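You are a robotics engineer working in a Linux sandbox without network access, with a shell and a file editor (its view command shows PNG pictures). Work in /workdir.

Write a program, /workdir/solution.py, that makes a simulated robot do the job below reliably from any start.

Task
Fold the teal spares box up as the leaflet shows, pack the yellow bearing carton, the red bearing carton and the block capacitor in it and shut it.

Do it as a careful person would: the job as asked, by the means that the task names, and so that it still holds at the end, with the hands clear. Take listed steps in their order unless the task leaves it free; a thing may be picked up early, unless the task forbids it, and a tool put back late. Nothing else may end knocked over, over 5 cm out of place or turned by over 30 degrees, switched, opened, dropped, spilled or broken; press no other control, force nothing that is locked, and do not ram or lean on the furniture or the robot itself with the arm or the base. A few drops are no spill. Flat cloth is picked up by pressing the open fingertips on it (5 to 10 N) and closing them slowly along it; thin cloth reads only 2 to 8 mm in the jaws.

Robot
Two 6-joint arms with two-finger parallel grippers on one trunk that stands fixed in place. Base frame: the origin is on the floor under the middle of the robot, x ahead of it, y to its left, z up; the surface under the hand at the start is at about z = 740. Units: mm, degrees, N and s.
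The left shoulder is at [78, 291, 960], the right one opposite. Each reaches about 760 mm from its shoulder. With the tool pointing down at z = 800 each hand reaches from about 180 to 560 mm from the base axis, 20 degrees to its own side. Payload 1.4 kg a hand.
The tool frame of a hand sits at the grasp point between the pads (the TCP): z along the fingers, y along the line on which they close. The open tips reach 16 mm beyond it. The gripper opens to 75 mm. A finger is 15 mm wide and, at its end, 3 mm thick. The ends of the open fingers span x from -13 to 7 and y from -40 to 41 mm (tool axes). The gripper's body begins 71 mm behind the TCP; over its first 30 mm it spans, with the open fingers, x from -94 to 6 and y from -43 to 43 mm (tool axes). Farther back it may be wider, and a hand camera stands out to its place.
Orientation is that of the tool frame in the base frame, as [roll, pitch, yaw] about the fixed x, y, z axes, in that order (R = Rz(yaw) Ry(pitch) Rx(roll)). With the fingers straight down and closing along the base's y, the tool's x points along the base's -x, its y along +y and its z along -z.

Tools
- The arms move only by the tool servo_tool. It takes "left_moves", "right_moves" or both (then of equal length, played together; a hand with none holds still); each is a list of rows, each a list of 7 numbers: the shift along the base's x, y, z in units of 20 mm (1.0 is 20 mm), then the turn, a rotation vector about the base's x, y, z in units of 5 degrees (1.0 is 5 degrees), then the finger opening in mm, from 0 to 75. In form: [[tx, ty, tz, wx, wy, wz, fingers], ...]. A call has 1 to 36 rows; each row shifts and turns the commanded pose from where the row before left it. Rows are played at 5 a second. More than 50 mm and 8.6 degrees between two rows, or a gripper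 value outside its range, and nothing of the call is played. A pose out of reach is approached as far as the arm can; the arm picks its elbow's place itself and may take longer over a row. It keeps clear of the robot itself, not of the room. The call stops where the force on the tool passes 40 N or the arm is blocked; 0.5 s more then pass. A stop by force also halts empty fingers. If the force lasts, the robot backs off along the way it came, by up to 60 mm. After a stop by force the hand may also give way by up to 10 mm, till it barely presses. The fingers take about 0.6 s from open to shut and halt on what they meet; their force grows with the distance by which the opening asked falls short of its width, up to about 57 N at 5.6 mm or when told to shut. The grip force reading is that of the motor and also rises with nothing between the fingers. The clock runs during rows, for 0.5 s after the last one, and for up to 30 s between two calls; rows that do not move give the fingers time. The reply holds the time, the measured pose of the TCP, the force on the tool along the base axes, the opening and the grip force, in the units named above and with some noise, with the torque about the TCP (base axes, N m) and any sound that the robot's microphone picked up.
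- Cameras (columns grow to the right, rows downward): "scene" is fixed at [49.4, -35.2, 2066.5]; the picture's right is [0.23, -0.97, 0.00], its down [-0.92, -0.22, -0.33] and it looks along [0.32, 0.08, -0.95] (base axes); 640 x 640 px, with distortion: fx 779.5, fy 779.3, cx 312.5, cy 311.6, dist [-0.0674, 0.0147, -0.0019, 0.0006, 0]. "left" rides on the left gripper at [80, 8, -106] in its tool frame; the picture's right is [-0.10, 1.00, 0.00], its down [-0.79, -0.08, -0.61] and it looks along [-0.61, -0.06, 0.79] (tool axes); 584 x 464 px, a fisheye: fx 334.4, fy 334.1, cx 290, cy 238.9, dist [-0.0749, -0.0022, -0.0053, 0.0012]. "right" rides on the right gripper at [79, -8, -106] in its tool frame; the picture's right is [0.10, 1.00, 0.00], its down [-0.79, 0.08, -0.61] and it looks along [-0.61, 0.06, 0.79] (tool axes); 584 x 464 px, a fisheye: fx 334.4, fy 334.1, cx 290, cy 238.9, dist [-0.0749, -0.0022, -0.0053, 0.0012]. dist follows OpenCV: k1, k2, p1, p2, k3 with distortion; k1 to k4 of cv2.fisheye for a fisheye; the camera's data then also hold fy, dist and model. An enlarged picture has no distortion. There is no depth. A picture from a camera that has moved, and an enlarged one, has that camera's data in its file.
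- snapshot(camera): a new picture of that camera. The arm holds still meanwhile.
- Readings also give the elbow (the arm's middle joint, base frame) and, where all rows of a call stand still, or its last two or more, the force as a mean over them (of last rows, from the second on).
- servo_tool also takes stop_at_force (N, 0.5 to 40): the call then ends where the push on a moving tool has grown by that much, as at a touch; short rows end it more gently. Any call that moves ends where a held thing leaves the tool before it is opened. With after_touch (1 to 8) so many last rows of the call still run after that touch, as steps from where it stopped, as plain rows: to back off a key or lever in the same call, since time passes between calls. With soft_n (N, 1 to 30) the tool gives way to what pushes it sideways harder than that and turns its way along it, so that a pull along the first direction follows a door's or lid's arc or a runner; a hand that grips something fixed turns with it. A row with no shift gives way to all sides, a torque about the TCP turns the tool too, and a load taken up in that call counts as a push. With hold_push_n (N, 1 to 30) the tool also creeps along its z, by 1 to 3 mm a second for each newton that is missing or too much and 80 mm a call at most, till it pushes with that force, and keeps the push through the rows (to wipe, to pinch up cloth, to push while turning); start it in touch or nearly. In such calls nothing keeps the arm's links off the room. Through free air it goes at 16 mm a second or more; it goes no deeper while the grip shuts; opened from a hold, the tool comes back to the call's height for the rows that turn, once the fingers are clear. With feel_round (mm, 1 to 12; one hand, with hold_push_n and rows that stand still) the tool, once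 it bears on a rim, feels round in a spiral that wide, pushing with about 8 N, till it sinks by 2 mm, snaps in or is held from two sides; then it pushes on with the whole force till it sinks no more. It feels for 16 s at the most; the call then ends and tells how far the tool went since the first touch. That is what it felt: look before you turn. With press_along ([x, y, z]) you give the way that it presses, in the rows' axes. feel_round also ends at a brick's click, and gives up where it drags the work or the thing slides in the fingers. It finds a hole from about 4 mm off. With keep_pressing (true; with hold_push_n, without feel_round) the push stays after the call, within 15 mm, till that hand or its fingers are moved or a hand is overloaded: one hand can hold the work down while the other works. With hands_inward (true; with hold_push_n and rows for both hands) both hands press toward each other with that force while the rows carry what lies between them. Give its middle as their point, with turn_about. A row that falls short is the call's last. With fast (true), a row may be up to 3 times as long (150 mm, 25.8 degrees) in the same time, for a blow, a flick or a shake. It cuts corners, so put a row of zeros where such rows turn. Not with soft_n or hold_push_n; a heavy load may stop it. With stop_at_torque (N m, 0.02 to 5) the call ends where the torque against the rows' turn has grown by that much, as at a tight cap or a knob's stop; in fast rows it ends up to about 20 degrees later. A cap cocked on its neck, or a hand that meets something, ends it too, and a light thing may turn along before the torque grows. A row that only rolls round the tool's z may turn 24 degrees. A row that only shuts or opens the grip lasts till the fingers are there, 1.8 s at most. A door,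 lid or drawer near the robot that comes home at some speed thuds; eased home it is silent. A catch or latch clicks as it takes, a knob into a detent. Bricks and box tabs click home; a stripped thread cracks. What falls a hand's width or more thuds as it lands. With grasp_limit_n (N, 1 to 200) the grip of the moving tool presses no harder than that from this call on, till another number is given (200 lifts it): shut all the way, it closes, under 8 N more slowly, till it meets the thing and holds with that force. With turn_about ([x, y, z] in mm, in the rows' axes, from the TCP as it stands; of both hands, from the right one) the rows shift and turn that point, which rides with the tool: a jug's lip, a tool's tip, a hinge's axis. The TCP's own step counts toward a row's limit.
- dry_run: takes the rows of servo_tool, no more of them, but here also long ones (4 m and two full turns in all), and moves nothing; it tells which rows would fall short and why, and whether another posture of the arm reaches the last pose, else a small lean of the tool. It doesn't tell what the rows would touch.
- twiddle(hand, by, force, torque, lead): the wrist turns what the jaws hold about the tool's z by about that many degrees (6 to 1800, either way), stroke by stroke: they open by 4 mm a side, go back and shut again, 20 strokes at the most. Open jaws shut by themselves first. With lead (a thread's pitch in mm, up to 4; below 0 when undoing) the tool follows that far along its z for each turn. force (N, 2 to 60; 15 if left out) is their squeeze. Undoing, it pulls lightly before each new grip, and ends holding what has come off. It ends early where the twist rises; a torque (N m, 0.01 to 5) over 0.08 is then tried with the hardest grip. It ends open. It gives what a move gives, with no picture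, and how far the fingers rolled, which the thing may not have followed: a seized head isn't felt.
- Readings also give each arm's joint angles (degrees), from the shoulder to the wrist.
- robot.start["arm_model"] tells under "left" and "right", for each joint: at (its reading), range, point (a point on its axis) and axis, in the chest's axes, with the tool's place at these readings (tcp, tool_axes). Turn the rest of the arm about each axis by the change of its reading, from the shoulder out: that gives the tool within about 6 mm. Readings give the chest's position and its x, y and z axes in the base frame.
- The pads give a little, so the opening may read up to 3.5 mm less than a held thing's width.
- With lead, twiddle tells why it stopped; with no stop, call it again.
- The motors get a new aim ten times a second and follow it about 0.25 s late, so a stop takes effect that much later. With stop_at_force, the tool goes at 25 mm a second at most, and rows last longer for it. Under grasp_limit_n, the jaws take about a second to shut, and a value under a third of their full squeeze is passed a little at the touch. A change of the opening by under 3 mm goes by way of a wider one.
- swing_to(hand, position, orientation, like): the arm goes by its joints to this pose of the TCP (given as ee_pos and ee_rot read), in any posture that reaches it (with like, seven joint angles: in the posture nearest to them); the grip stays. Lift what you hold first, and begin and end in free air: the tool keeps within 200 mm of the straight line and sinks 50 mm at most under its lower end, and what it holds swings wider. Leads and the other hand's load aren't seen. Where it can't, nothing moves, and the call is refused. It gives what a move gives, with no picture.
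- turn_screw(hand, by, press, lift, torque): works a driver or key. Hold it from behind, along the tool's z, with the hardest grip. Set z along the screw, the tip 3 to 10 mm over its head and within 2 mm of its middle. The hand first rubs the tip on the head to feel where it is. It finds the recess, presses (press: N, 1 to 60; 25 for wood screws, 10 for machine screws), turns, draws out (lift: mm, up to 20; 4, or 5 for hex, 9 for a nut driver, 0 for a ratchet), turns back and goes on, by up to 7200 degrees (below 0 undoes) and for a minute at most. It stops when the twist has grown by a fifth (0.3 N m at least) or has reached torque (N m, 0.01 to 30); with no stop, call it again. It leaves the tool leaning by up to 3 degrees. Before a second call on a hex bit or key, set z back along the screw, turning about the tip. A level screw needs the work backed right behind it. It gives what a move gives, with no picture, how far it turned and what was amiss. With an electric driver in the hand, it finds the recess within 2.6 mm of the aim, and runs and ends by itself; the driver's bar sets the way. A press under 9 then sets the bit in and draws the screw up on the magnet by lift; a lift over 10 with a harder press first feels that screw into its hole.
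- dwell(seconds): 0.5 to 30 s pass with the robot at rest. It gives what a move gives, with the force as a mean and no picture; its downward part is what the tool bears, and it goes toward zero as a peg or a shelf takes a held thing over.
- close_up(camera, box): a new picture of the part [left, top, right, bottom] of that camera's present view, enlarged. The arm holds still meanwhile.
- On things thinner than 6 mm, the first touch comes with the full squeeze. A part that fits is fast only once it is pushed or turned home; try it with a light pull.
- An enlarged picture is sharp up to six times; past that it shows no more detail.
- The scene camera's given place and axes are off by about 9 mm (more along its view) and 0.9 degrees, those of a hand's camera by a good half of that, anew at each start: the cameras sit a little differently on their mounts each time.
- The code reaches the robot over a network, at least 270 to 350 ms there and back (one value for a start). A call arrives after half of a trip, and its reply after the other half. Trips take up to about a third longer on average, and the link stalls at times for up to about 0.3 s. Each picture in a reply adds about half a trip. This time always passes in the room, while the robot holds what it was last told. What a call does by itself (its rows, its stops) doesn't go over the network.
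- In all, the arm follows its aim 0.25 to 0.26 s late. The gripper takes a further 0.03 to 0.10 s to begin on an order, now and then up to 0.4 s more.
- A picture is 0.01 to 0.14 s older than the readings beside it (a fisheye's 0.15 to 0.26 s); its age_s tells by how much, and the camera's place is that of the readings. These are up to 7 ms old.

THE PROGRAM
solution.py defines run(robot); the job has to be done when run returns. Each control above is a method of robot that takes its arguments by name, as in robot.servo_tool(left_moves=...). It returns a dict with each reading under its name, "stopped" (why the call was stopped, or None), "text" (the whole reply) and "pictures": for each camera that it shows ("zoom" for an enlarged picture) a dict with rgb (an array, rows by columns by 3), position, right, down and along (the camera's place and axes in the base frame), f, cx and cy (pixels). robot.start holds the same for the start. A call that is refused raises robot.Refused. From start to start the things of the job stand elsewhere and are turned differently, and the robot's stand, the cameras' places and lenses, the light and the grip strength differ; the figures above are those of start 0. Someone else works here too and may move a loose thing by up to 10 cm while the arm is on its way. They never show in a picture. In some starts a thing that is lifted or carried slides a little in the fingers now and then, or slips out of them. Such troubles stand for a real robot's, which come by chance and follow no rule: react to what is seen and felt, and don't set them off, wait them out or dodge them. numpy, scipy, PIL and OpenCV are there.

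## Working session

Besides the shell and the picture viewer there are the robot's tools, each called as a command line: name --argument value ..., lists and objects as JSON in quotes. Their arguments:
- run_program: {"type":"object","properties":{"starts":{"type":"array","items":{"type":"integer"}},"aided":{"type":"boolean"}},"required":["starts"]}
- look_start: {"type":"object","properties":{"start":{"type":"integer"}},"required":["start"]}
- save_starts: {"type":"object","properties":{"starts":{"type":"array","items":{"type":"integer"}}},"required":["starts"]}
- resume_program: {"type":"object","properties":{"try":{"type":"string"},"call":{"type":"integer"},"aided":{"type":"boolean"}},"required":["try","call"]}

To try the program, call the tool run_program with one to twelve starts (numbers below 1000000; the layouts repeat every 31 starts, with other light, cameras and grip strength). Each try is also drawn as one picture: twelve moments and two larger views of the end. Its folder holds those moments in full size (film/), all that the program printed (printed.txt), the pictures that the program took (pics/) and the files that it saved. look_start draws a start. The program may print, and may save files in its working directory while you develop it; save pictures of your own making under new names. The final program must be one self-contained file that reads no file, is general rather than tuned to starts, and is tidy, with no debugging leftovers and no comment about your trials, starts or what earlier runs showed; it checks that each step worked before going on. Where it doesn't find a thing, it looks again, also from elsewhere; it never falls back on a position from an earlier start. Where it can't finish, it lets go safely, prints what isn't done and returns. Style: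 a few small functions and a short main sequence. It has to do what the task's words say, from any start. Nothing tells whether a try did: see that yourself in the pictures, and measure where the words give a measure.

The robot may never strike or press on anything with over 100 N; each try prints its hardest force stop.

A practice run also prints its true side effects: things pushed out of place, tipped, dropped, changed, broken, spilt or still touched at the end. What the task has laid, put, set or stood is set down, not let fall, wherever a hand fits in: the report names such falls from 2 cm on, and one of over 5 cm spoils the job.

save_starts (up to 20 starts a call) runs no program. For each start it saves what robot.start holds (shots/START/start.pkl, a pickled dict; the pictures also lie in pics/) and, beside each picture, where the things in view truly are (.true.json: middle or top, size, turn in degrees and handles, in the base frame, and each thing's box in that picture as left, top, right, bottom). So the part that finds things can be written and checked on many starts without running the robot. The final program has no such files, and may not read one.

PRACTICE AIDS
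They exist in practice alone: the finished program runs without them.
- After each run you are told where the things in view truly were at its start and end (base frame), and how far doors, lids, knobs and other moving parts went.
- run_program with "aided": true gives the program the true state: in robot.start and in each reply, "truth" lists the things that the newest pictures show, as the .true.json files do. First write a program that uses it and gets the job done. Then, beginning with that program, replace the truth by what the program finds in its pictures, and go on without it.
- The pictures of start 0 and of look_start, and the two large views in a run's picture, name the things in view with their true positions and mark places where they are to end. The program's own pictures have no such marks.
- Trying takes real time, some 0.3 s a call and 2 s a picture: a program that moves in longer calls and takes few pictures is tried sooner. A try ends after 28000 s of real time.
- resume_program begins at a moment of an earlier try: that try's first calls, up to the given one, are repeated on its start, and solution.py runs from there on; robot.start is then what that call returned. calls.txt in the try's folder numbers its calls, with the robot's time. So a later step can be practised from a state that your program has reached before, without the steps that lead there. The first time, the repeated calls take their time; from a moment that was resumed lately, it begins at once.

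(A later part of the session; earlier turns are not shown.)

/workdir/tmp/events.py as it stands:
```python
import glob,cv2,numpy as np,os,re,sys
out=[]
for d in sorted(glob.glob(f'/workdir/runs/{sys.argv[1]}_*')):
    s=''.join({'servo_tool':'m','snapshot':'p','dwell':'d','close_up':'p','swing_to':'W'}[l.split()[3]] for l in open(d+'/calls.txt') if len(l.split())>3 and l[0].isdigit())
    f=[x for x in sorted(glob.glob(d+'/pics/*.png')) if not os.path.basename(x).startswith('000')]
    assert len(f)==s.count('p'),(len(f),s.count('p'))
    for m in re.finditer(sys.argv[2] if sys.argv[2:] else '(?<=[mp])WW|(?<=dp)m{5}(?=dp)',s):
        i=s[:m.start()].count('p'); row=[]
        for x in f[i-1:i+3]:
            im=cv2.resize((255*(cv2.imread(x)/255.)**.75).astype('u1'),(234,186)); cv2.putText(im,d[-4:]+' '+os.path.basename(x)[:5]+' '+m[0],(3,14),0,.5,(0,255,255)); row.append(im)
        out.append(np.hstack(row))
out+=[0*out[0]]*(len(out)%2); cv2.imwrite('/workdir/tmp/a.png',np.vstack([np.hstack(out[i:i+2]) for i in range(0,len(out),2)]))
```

View /workdir/tmp/a.png

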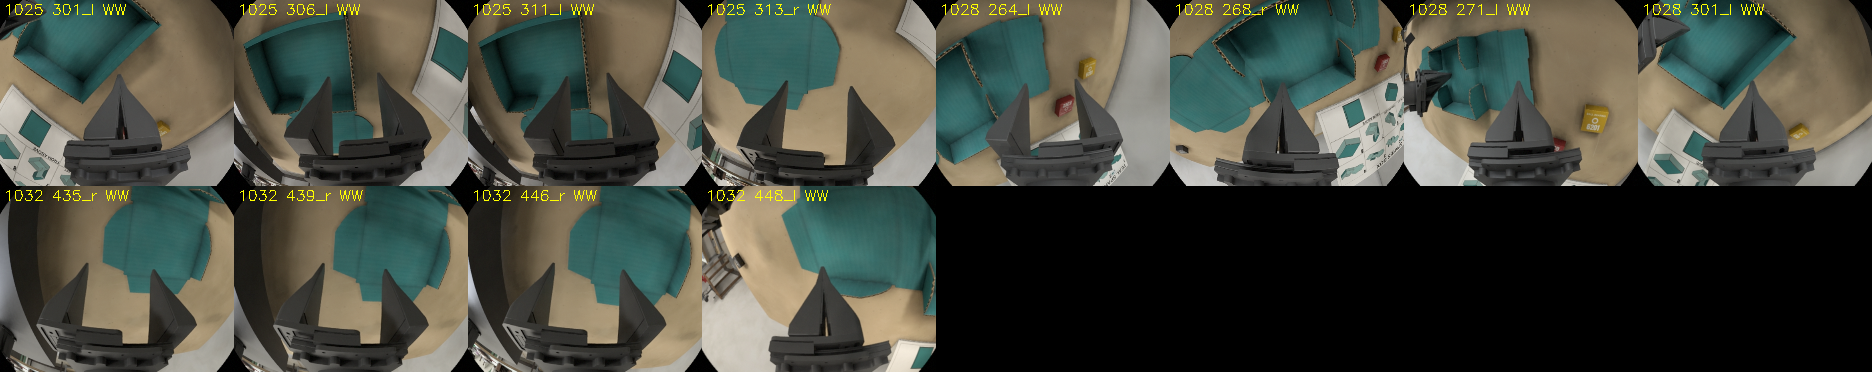

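View /workdir/tmp/vc.png

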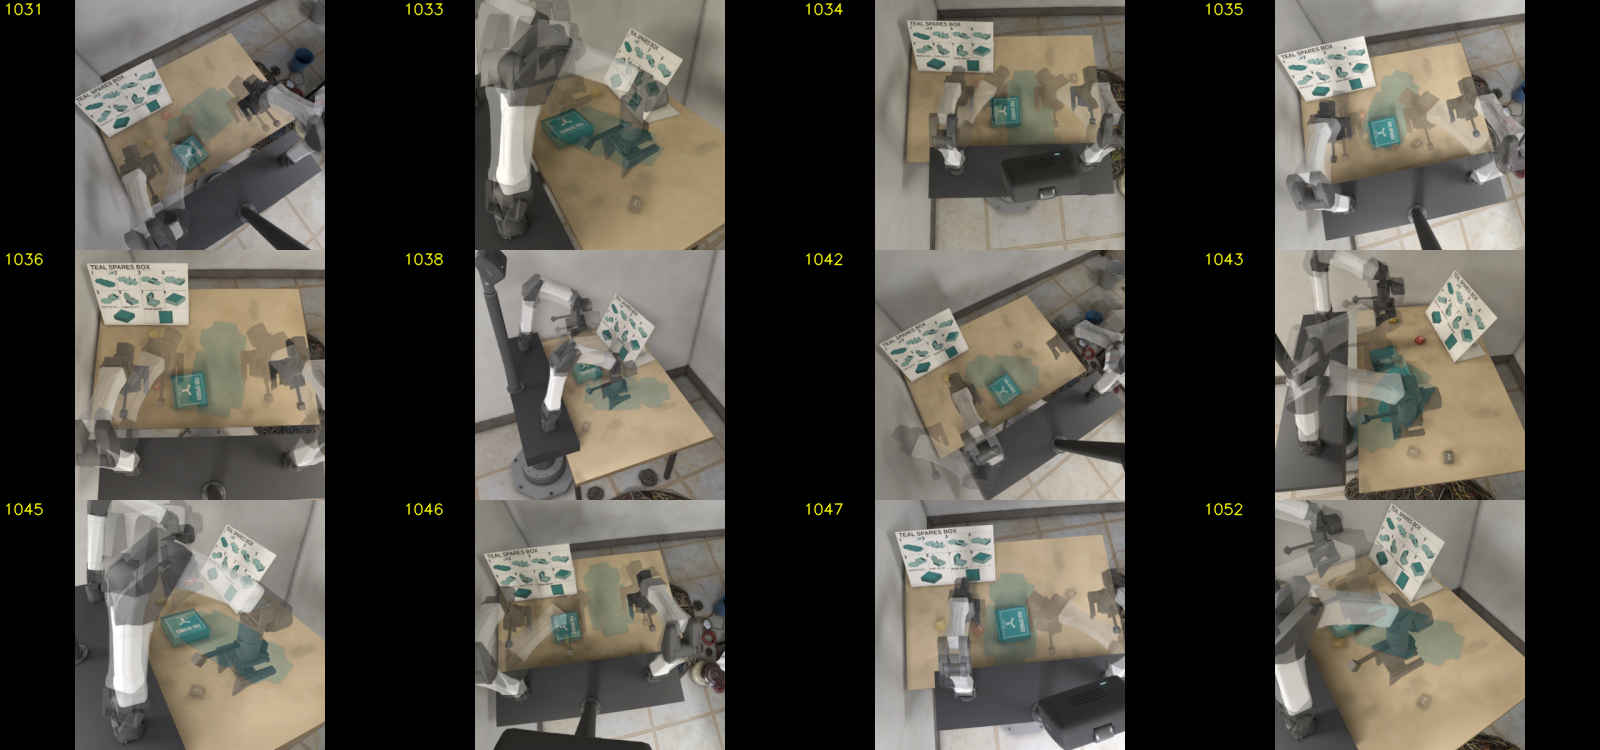

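```bash
cd /workdir; sed -i 's/out.append(np.hstack(row))/out.append(np.hstack(row+[0*row[0]]*(4-len(row)))); print(d[-4:],m.start(),m[0])/' tmp/events.py; python3 tmp/events.py 072; python3 - <<'E'
import glob
for d in sorted(glob.glob('/workdir/runs/072_*')):
    s=''.join({'servo_tool':'m','snapshot':'p','dwell':'d','close_up':'c','swing_to':'W'}[l.split()[3]] for l in open(d+'/calls.txt') if len(l.split())>3 and l[0].isdigit())
    print(d[-4:],s.count('W'),s[:50],'...',s[-135:-50])
E
```

```text
1036 25 mmmmm
1036 312 WW
1038 388 WW
1043 20 mmmmm
1043 29 WW
1043 323 WW
1052 177 WW
1031 2 WWmcmcpmmcmcpmdpmdpmmmmmmmmdpmdpmmmmmmmmdpmppmmmmm ... mmmmmmpmpmmpmmmmmmmmmpmpmmpmmmmmmpmdpmdpmmmmpmmmmdpmdpmmmmpmmmmdpmdpmmmmpmmmmdpmpmmpm
1033 2 WWmcmcpmcmcpmdpmmmmmmmmdpmppmmmmpmppmmmmpmpmmmmmmp ... mmmmpmpmmpmmmmmmmmmpmpmmpmmmmmmpmdpmmmmpmmmmdpmdpmmmmpmmmmdpmdpmdpmmmmpmmmmdpmpmmpmmm
1034 2 WWmcmcpmmcmcpdpdpmdpmdpmdpmdpmmmmmmmmdpmppmmmmmpmp ... mmmmmpmdpmmmmmmmmdpmdpmmmmmpmmmmdpmdpmdpmmmmmmmmdpmdpmmmmpmmmmdpmdpmmmmpmmmmdpmpmmpmm
1035 2 WWmcmcpmcmcpmdpmmmmmmmmdpmdpmmmmmmmmdpmppmmmmpmpmm ... mmmmmpmpmmpmmmmmmmmmpmdpmmmmpmmmmdpmdpdpdpmdpmmdpmmmmpmmmmdpmdpmmmmpmmmmdpmpmmpmmmmmm
1036 4 WWmcmcpmcmcpdpdpmdpmdpmdpmmmmmdpmdpmmmmmmmmdpmdpmm ... mmmmmmmmmmmpmpmmmmmmpmpmmpmmmmmmmmmpmdpmmmmpmmmmdpmdpmmmmpmmmmdpmdpmmmmpmmmmdpmpmmpmm
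1038 5 WWmcmcpmmcmcpmdpmmmmmmmmdpmdpmdpmmdpmmmmmmmmdpmppm ... pmmmmmmpmdpmmmmpmmmmdpmdpmmmmpmmmmdpmdpmmmmmWmmWWmdpmmmmmmmmdpmdpmmmmpmmmmdpmpmmpmmmm
1042 2 WWmcmcpmcmcpdpdpmdpmdpmmmmmmmmdpmdpmdpmmmmmmmmdpmp ... mmmmmmpmpmmmmmmpmpmmpmmmmmmmmmpmdpmdpmmmmmpmmmmdpmdpmmmmpmmmmdpmdpmmmmpmmmmdpmpmmpmmm
1043 6 WWmcmcmcpmcmcpmdpmdpmmmmmdpdpWWmdpmmmmmmmmdpmppmmm ... mmmpmpmmmmmmmpmmpmmmmmmmmmmmmmmmmmmmmmmmpmpmmpmmmmmmmmmmmmmmmmmmmmmmmpmpmmpmmmmmmmmmm
1045 2 WWmcmcpmcmcpmdpmdpmmmmmmmmdpmppmmmmpmpmmmmmmpmpmmp ... mpmmpmmmmmmmmmpmdpmdpmmmmpmmmmdpmdpmmdpmmmmmmmmdpmdpmmmmpmmmmdpmdpmmmmpmmmmdpmpmmpmmm
1046 2 WWmmmcmcpmmcmcpdpdpmdpmdpmdpmdpmdpmdpmdpmdpmdpmdpm ... mmmmmmmmpmpmmmmmmpmpmmpmmmmmmmmmpmmdpmmmmmpmmmmdpmdpmmmmpmmmmdpmdpmmmmpmmmmdpmpmmpmmm
1047 2 WWmcmcpmcmcpmdpmmmmmmmmdpmdpmmmmmmmmdpmppmmmmmpmpm ... mpmmmmmmpmpmmpmmmmmmmmmmpmmdpmmmmmpmmmmdpmdpdpdpmdpmmdpmmmmpmmmmdpmdpmmmmpmmmmdpmpmmp
1052 4 WWmcmcpmcmcpmdpmmmmmmmmdpmdpmmmmmmmmdpmppmmmmpmpmm ... mmmpmpmmmmmmpmpmmpmmmmmmmmmpmdpmmmmpmmmmdpmdpmmmmpmmmmdpmdpmdpmmmmpmmmmdpmpmmpmmmmmmm
```

View /workdir/tmp/a.png

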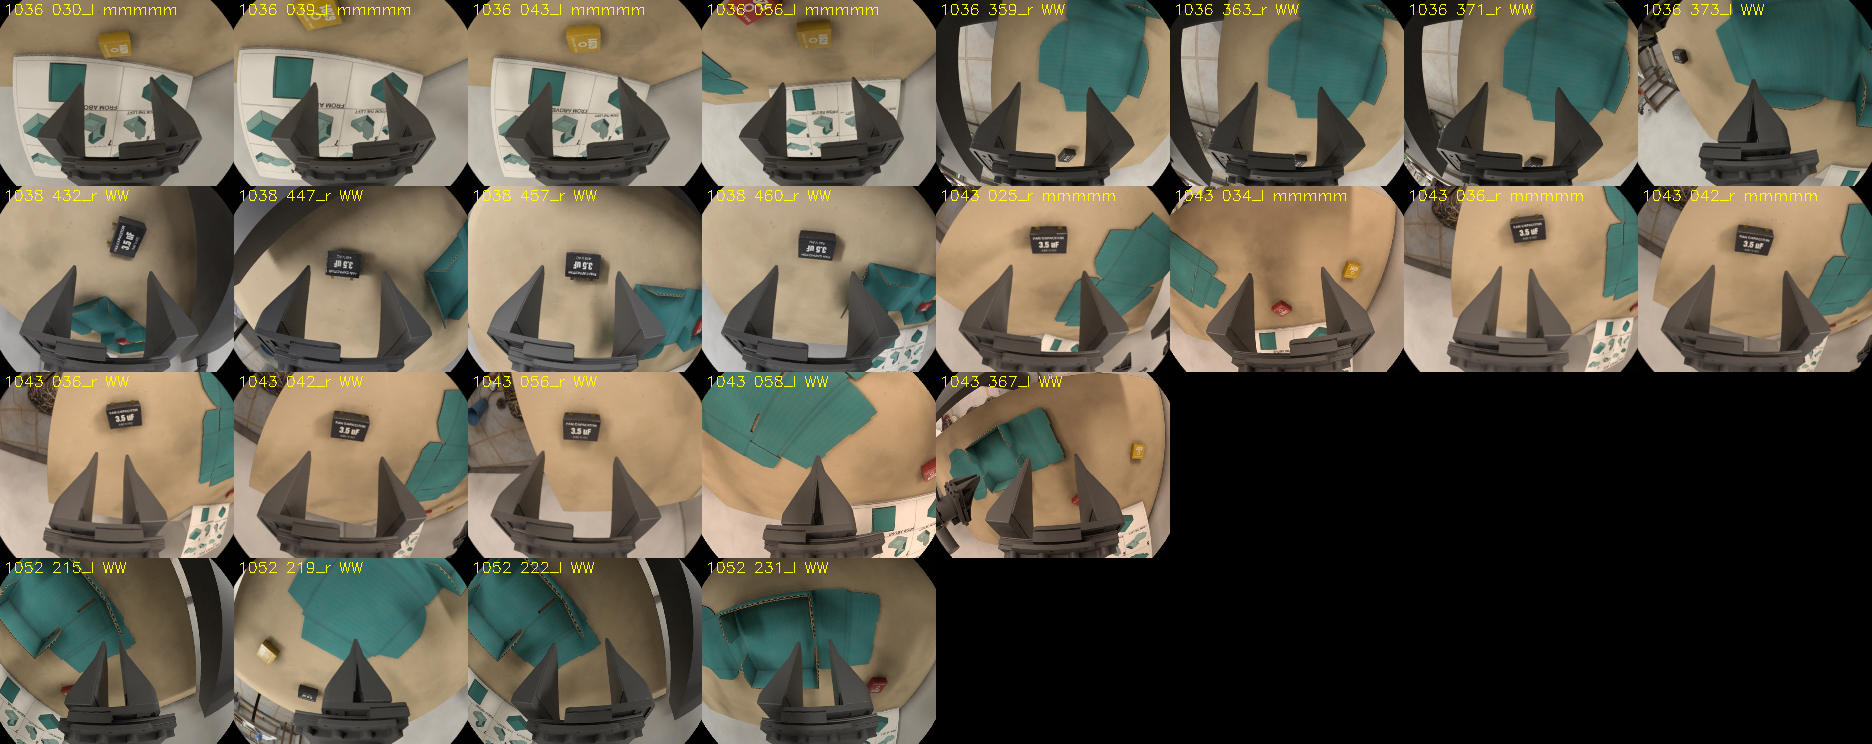

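```bash
cd /workdir; grep -n "^def " src/e_items.py; sed -n '/^def pick/,/^def clear_way/p' src/e_items.py | grep -v '#dbg' | head -130; sed -n 379,393p runs/072_start1038/calls.txt | tr '\n' ';'; echo; sed -n 18,44p runs/072_start1043/calls.txt | tr '\n' ';'; echo; sed -n 14,42p runs/073_start1043/out.txt | cut -c1-220; cmp solution.py tmp/solution_071.py && echo final in place
```

```text
25:def size_on(item, face):
29:def centroid(outline):
34:def match_outline(blob, size, origin):
48:def table_top(backdrop):
54:def find_item(view, eye, item, fallen=False):
82:def spot_item(cell, name, hand, least=0.7):
93:def place_of(cell, name):
105:def find_items(cell):
116:def worth(margin):
121:def gripping(point, camera, pitch):
125:def locate(cell, name, hand, grip):
136:def others(cell, name):
140:def finger_room(walls, way):
146:def best_grip(cell, name, hand, pitch):
160:def pick(cell, name, hand, pitch):
179:def set_down(cell, name, hand, drop):
200:def plan_move(cell, name, drops, pitches):
213:def move_item(cell, name, plan):
228:def spare_reach(point):
233:def draw_out(cell, name):
247:def parking_merit(cell, name, swept, point):
253:def park(cell, name, swept):
265:def clear_way(cell, places):
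277:def packed(cell, name):
286:def put_in(cell, name):
def pick(cell, name, hand, pitch):
    """Look at a thing from near by till it is where it was expected, then grip it."""
    for _ in range(4):
        before, grip = cell.items[name], best_grip(cell, name, hand, pitch)[1].pose
        locate(cell, name, hand, grip)
        merit, way = best_grip(cell, name, hand, pitch)
        if merit < -50 and np.linalg.norm((cell.items[name] - before)[:2]) > 25:
            break
        if np.linalg.norm((way.pose - grip)[:3, 3]) < 18 and np.linalg.norm(turn_between(grip, way.pose)) < 25:
            cell.move({hand: [raised(way, 50), raised(way, 26)]}, step=14)
            cell.move({hand: [way]}, wait=1)
            cell.move({hand: [way._replace(width=0)]}, wait=5, grip=30)
            across = size_on(ITEMS[name], cell.items[name][3])[:2]
            if not across.min() - 7 < cell.arms[hand].width < across.max() + 3:
                break
            return
    raise Trouble(f"the {name} was not gripped")


def set_down(cell, name, hand, drop):
    """Carry the held thing low to a pose of the hand, lower it till it rests and let go."""
    arm, walls, frame = cell.arms[hand], standing(cell.box.shape), cell.box.frame
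    width, face = arm.width, cell.items.pop(name)[3]
    ways = route(hand, arm.way, Way(shift(UP * (TABLE + LOW - drop[2, 3])) @ drop, 0), TABLE + LOW)
    ways = [raised(way, np.interp(gap(walls, way.pose[:3, 3]), [75, 120], [HIGH - LOW, 0])) for way in ways]
    cell.move({hand: ways}, step=30, wait=1, grip=30)
    if panel_at(carry(np.linalg.inv(frame), drop[:3, 3])) == NAMES.index("floor"):
        with suppress(Trouble):
            drop = cell.sight(hand) @ np.linalg.inv(frame) @ drop
    way = Way(drop, 0)
    cell.move({hand: [raised(way, 18)]}, step=12, grip=30)
    cell.move({hand: [way, way._replace(push=np.r_[-3 * UP, 0, 0, 0])]}, step=4, wait=2, grip=30)
    if arm.width < width - 8:
        raise Trouble(f"the {name} slipped out of the fingers")
    cell.items[name] = np.r_[drop[:2, 3], np.degrees(np.arctan2(drop[1, 1], drop[0, 1])), face]
    way = way._replace(width=width + 13)
    cell.move({hand: [way, way, way, raised(way, 25), raised(way, 62)]}, step=12)
    locate(cell, name, hand, drop)


def plan_move(cell, name, drops, pitches):
    """The merit, hand, pitch and pose for the best of some drops, each a merit, a point and the camera's heading by hand."""
    options = []
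    for hand in HANDS:
        for pitch in pitches:
            poses = np.array([gripping(point, cameras[hand], pitch) for _, point, cameras in drops])
            from_other = np.abs(poses[:, 1, 3] - SHOULDERS[other_hand(hand)][1]) - 160
            merits = worth(np.minimum(comfort(hand, poses), from_other)) + [merit for merit, _, _ in drops]
            total = merits.max() + best_grip(cell, name, hand, pitch)[0] - abs(pitch) / 3
            options.append((total, hand, pitch, poses[merits.argmax()]))
    return max(options, key=lambda option: option[0])


def move_item(cell, name, plan):
    """Pick a thing up and set it down; if that is cut short while it is held, lower it where it is."""
    _, hand, pitch, drop = plan
    pick(cell, name, hand, pitch)
    arm, width = cell.arms[hand], cell.arms[hand].width
    try:
        set_down(cell, name, hand, drop)
    except Trouble:
        cell.fallen.add(name)
        if abs(arm.width - width) < 5:
            cell.move({hand: [raised(Way(arm.pose, 0), TABLE + 2 - arm.pose[2, 3])]}, wait=2, grip=30)
        raise


def spare_reach(point):
    """By how much a point lies within easy reach of an arm."""
    return min(540 - gap(np.array(list(SHOULDERS.values())), point), point[0] - CHEST)


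def draw_out(cell, name):
    """Reach in under the robot's chest with a slanting hand and pull a thing out, then look where it has got to."""
    x, y = cell.items.pop(name)[:2]
    hand = HANDS[int(y < 0)]
    inside, outside = (Way(gripping((far, y, TABLE + 2), 180, -35), OPEN) for far in (max(x - 15, 130), CHEST + 30))
    cell.send(hand, raised(outside, 62))
    for ways in ([outside, inside, inside], [inside._replace(width=0)] * 6, [raised(outside, 3)._replace(width=0)]):
        with suppress(Trouble):
            cell.move({hand: ways}, grip=30)
    cell.move({hand: [outside] * 4 + [raised(outside, 62)]}, step=12)
    if place_of(cell, name)[0] < CHEST:
        raise Trouble(f"the {name} lies out of reach")


def parking_merit(cell, name, swept, point):
    """How free a point is of the blank's way, the leaflet and the other things, and how well a hand reaches it."""
    room = min(gap(swept, point), leaflet_gap(np.r_[point, TABLE]), gap(others(cell, name), point) - 25)
    return min(room - ELBOW_ROOM, spare_reach(point) / 2, 25)


def park(cell, name, swept):
    """Put a thing where it is out of the way and in easy reach."""
    if place_of(cell, name)[0] < CHEST:
        draw_out(cell, name)
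    drops = []
    for point in PARKING:
        cameras = {hand: np.degrees(np.arctan2(*(shoulder[:2] - point)[::-1])) for hand, shoulder in SHOULDERS.items()}
        merit = 2 * parking_merit(cell, name, swept, point) - np.linalg.norm(place_of(cell, name)[:2] - point) / 15
        drops.append((merit, (*point, TABLE), cameras))
    move_item(cell, name, plan_move(cell, name, drops, (-24, -12, 0, 15, 28, 40, 48, 52)))


def clear_way(cell, places):
379 809.2 s dwell;380 809.6 s snapshot;381 812.9 s servo_tool;382 814.6 s servo_tool;383 816.2 s servo_tool;384 817.9 s servo_tool;385 819.6 s servo_tool;386 821.8 s swing_to;387 822.9 s servo_tool;388 824.5 s servo_tool;389 826.2 s swing_to;390 827.2 s swing_to;391 830.8 s servo_tool;392 832.1 s dwell;393 832.4 s snapshot;
18 29.3 s servo_tool;19 30.6 s dwell;20 30.9 s snapshot;21 32.9 s servo_tool;22 35.0 s servo_tool;23 38.4 s servo_tool;24 42.6 s servo_tool;25 45.2 s servo_tool;26 46.6 s dwell;27 47.0 s snapshot;28 48.7 s dwell;29 49.0 s snapshot;30 50.9 s swing_to;31 52.0 s swing_to;32 54.0 s servo_tool;33 55.4 s dwell;34 55.7 s snapshot;35 57.8 s servo_tool;36 59.9 s servo_tool;37 63.1 s servo_tool;38 66.8 s servo_tool;39 67.8 s servo_tool;40 70.3 s servo_tool;41 73.2 s servo_tool;42 74.6 s servo_tool;43 76.0 s dwell;44 76.4 s snapshot;
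14 18s    first red bearing carton 95.3 [553.1 300.4 42.0 0.0] [552 269 748 132 0]
14 18s    first block capacitor 82.5 [419.3 -313.0 156.0 0.0] [418 -336 750 151 0]
14 18s ===== box
14 18s move block capacitor right 15 112.0 [540.0 -390.0 745.1]
15 25s   . r[161 187 66] e[-0 2 -1] w75 l[-210 -296 146] e[1 1 1] w75 box(403,-59,0,-131,t0)   
17 26s    spot block capacitor right 83.8 [404.3 -344.7 144.0 0.0] [418 -336 750 151 0]
18 29s   . r[195 197 66] e[1 1 -1] w75 l[-210 -296 146] e[1 1 1] w75 box(403,-59,0,-131,t0)   
20 30s    spot block capacitor right 87.7 [404.6 -347.1 150.0 0.0] [418 -336 750 151 0]
21 33s   . r[196 198 30] e[0 -1 -1] w75 box(403,-59,0,-131,t0)   
22 35s   . r[196 199 4] e[0 -0 -1] w75 box(403,-59,0,-131,t0)   
23 38s   . r[195 201 4] e[-1 2 -1] w46 box(403,-59,0,-131,t0)   
24 43s   . r[133 327 31] e[-0 1 -1] w46 box(403,-59,0,-131,t0)   
25 44s   . r[132 325 22] e[-1 -1 -2] w46 box(403,-59,0,-131,t0)   
26 47s   . r[134 326 6] e[1 -0 1] w46 F[0 0 -3] box(403,-59,0,-131,t0)   
27 50s   . r[133 327 66] e[1 1 -1] w60 box(403,-59,0,-131,t0)   
28 51s   . r[133 327 67] e[1 1 -0] w75 l[-211 -296 146] e[0 1 1] w75 box(403,-59,0,-131,t0)   
30 53s    spot block capacitor right 93.7 [542.1 -391.8 78.0 0.0] [551 -368 750 81 0]
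30 53s slide [397.5 -68.2 -134.0] [390.9 -61.0 -48.2] 24 27 (-150, 0) (95, 0)
31 57s   . l[-150 1 41] e[0 1 -1] w0 r[96 0 41] e[1 0 -1] w0 box(403,-59,0,-131,t0)   
32 57s look l 80 0.4 [9] [396.3 -68.3 -132.6] off [-1.7 -0.7 1.0 -1.2 -0.6 -0.1] 
33 57s look r 154 0.0 [0] [396.9 -68.0 -132.4] off [-2.0 -0.3 0.3 3.3 -0.5 -2.9] 
34 60s   . l[-149 -1 10] e[0 -1 -2] w0 r[97 1 10] e[2 1 -2] w0 box(403,-59,0,-131,t0)   
35 62s   . l[-148 2 6] e[1 1 4] w0 F[0 0 -14] r[96 -1 4] e[1 -1 1] w0 F[0 0 -14] box(403,-59,0,-131,t0)   
36 71s   . l[-140 51 4] w0 F[0 0 -14] r[99 -19 5] w0 F[0 0 -14] box(406,-48,1,-77,t0)   
37 74s   . l[-148 -3 4] e[2 -3 2] w0 F[0 0 -14] r[100 16 5] e[5 16 2] w0 F[0 0 -14] box(401,-45,0,-57,t0)   
38 77s   . l[-148 -4 42] e[0 -1 -1] w0 r[101 18 44] e[1 2 1] w0 box(401,-45,1,-57,t0)   
39 77s look r 127 0.1 [4] [394.1 -55.6 -58.0] off [-2.0 0.2 -0.0 3.5 -0.6 -3.1] 
39 77s slide [394.1 -55.6 -58.0] [390.0 -60.0 -42.4] 6 6 (-45, 0) (225, 0)
40 80s   . l[-45 -1 42] e[-0 -1 -1] w0 r[227 -1 43] e[2 -1 -0] w0 box(401,-45,1,-57,t0)   
final in place
```

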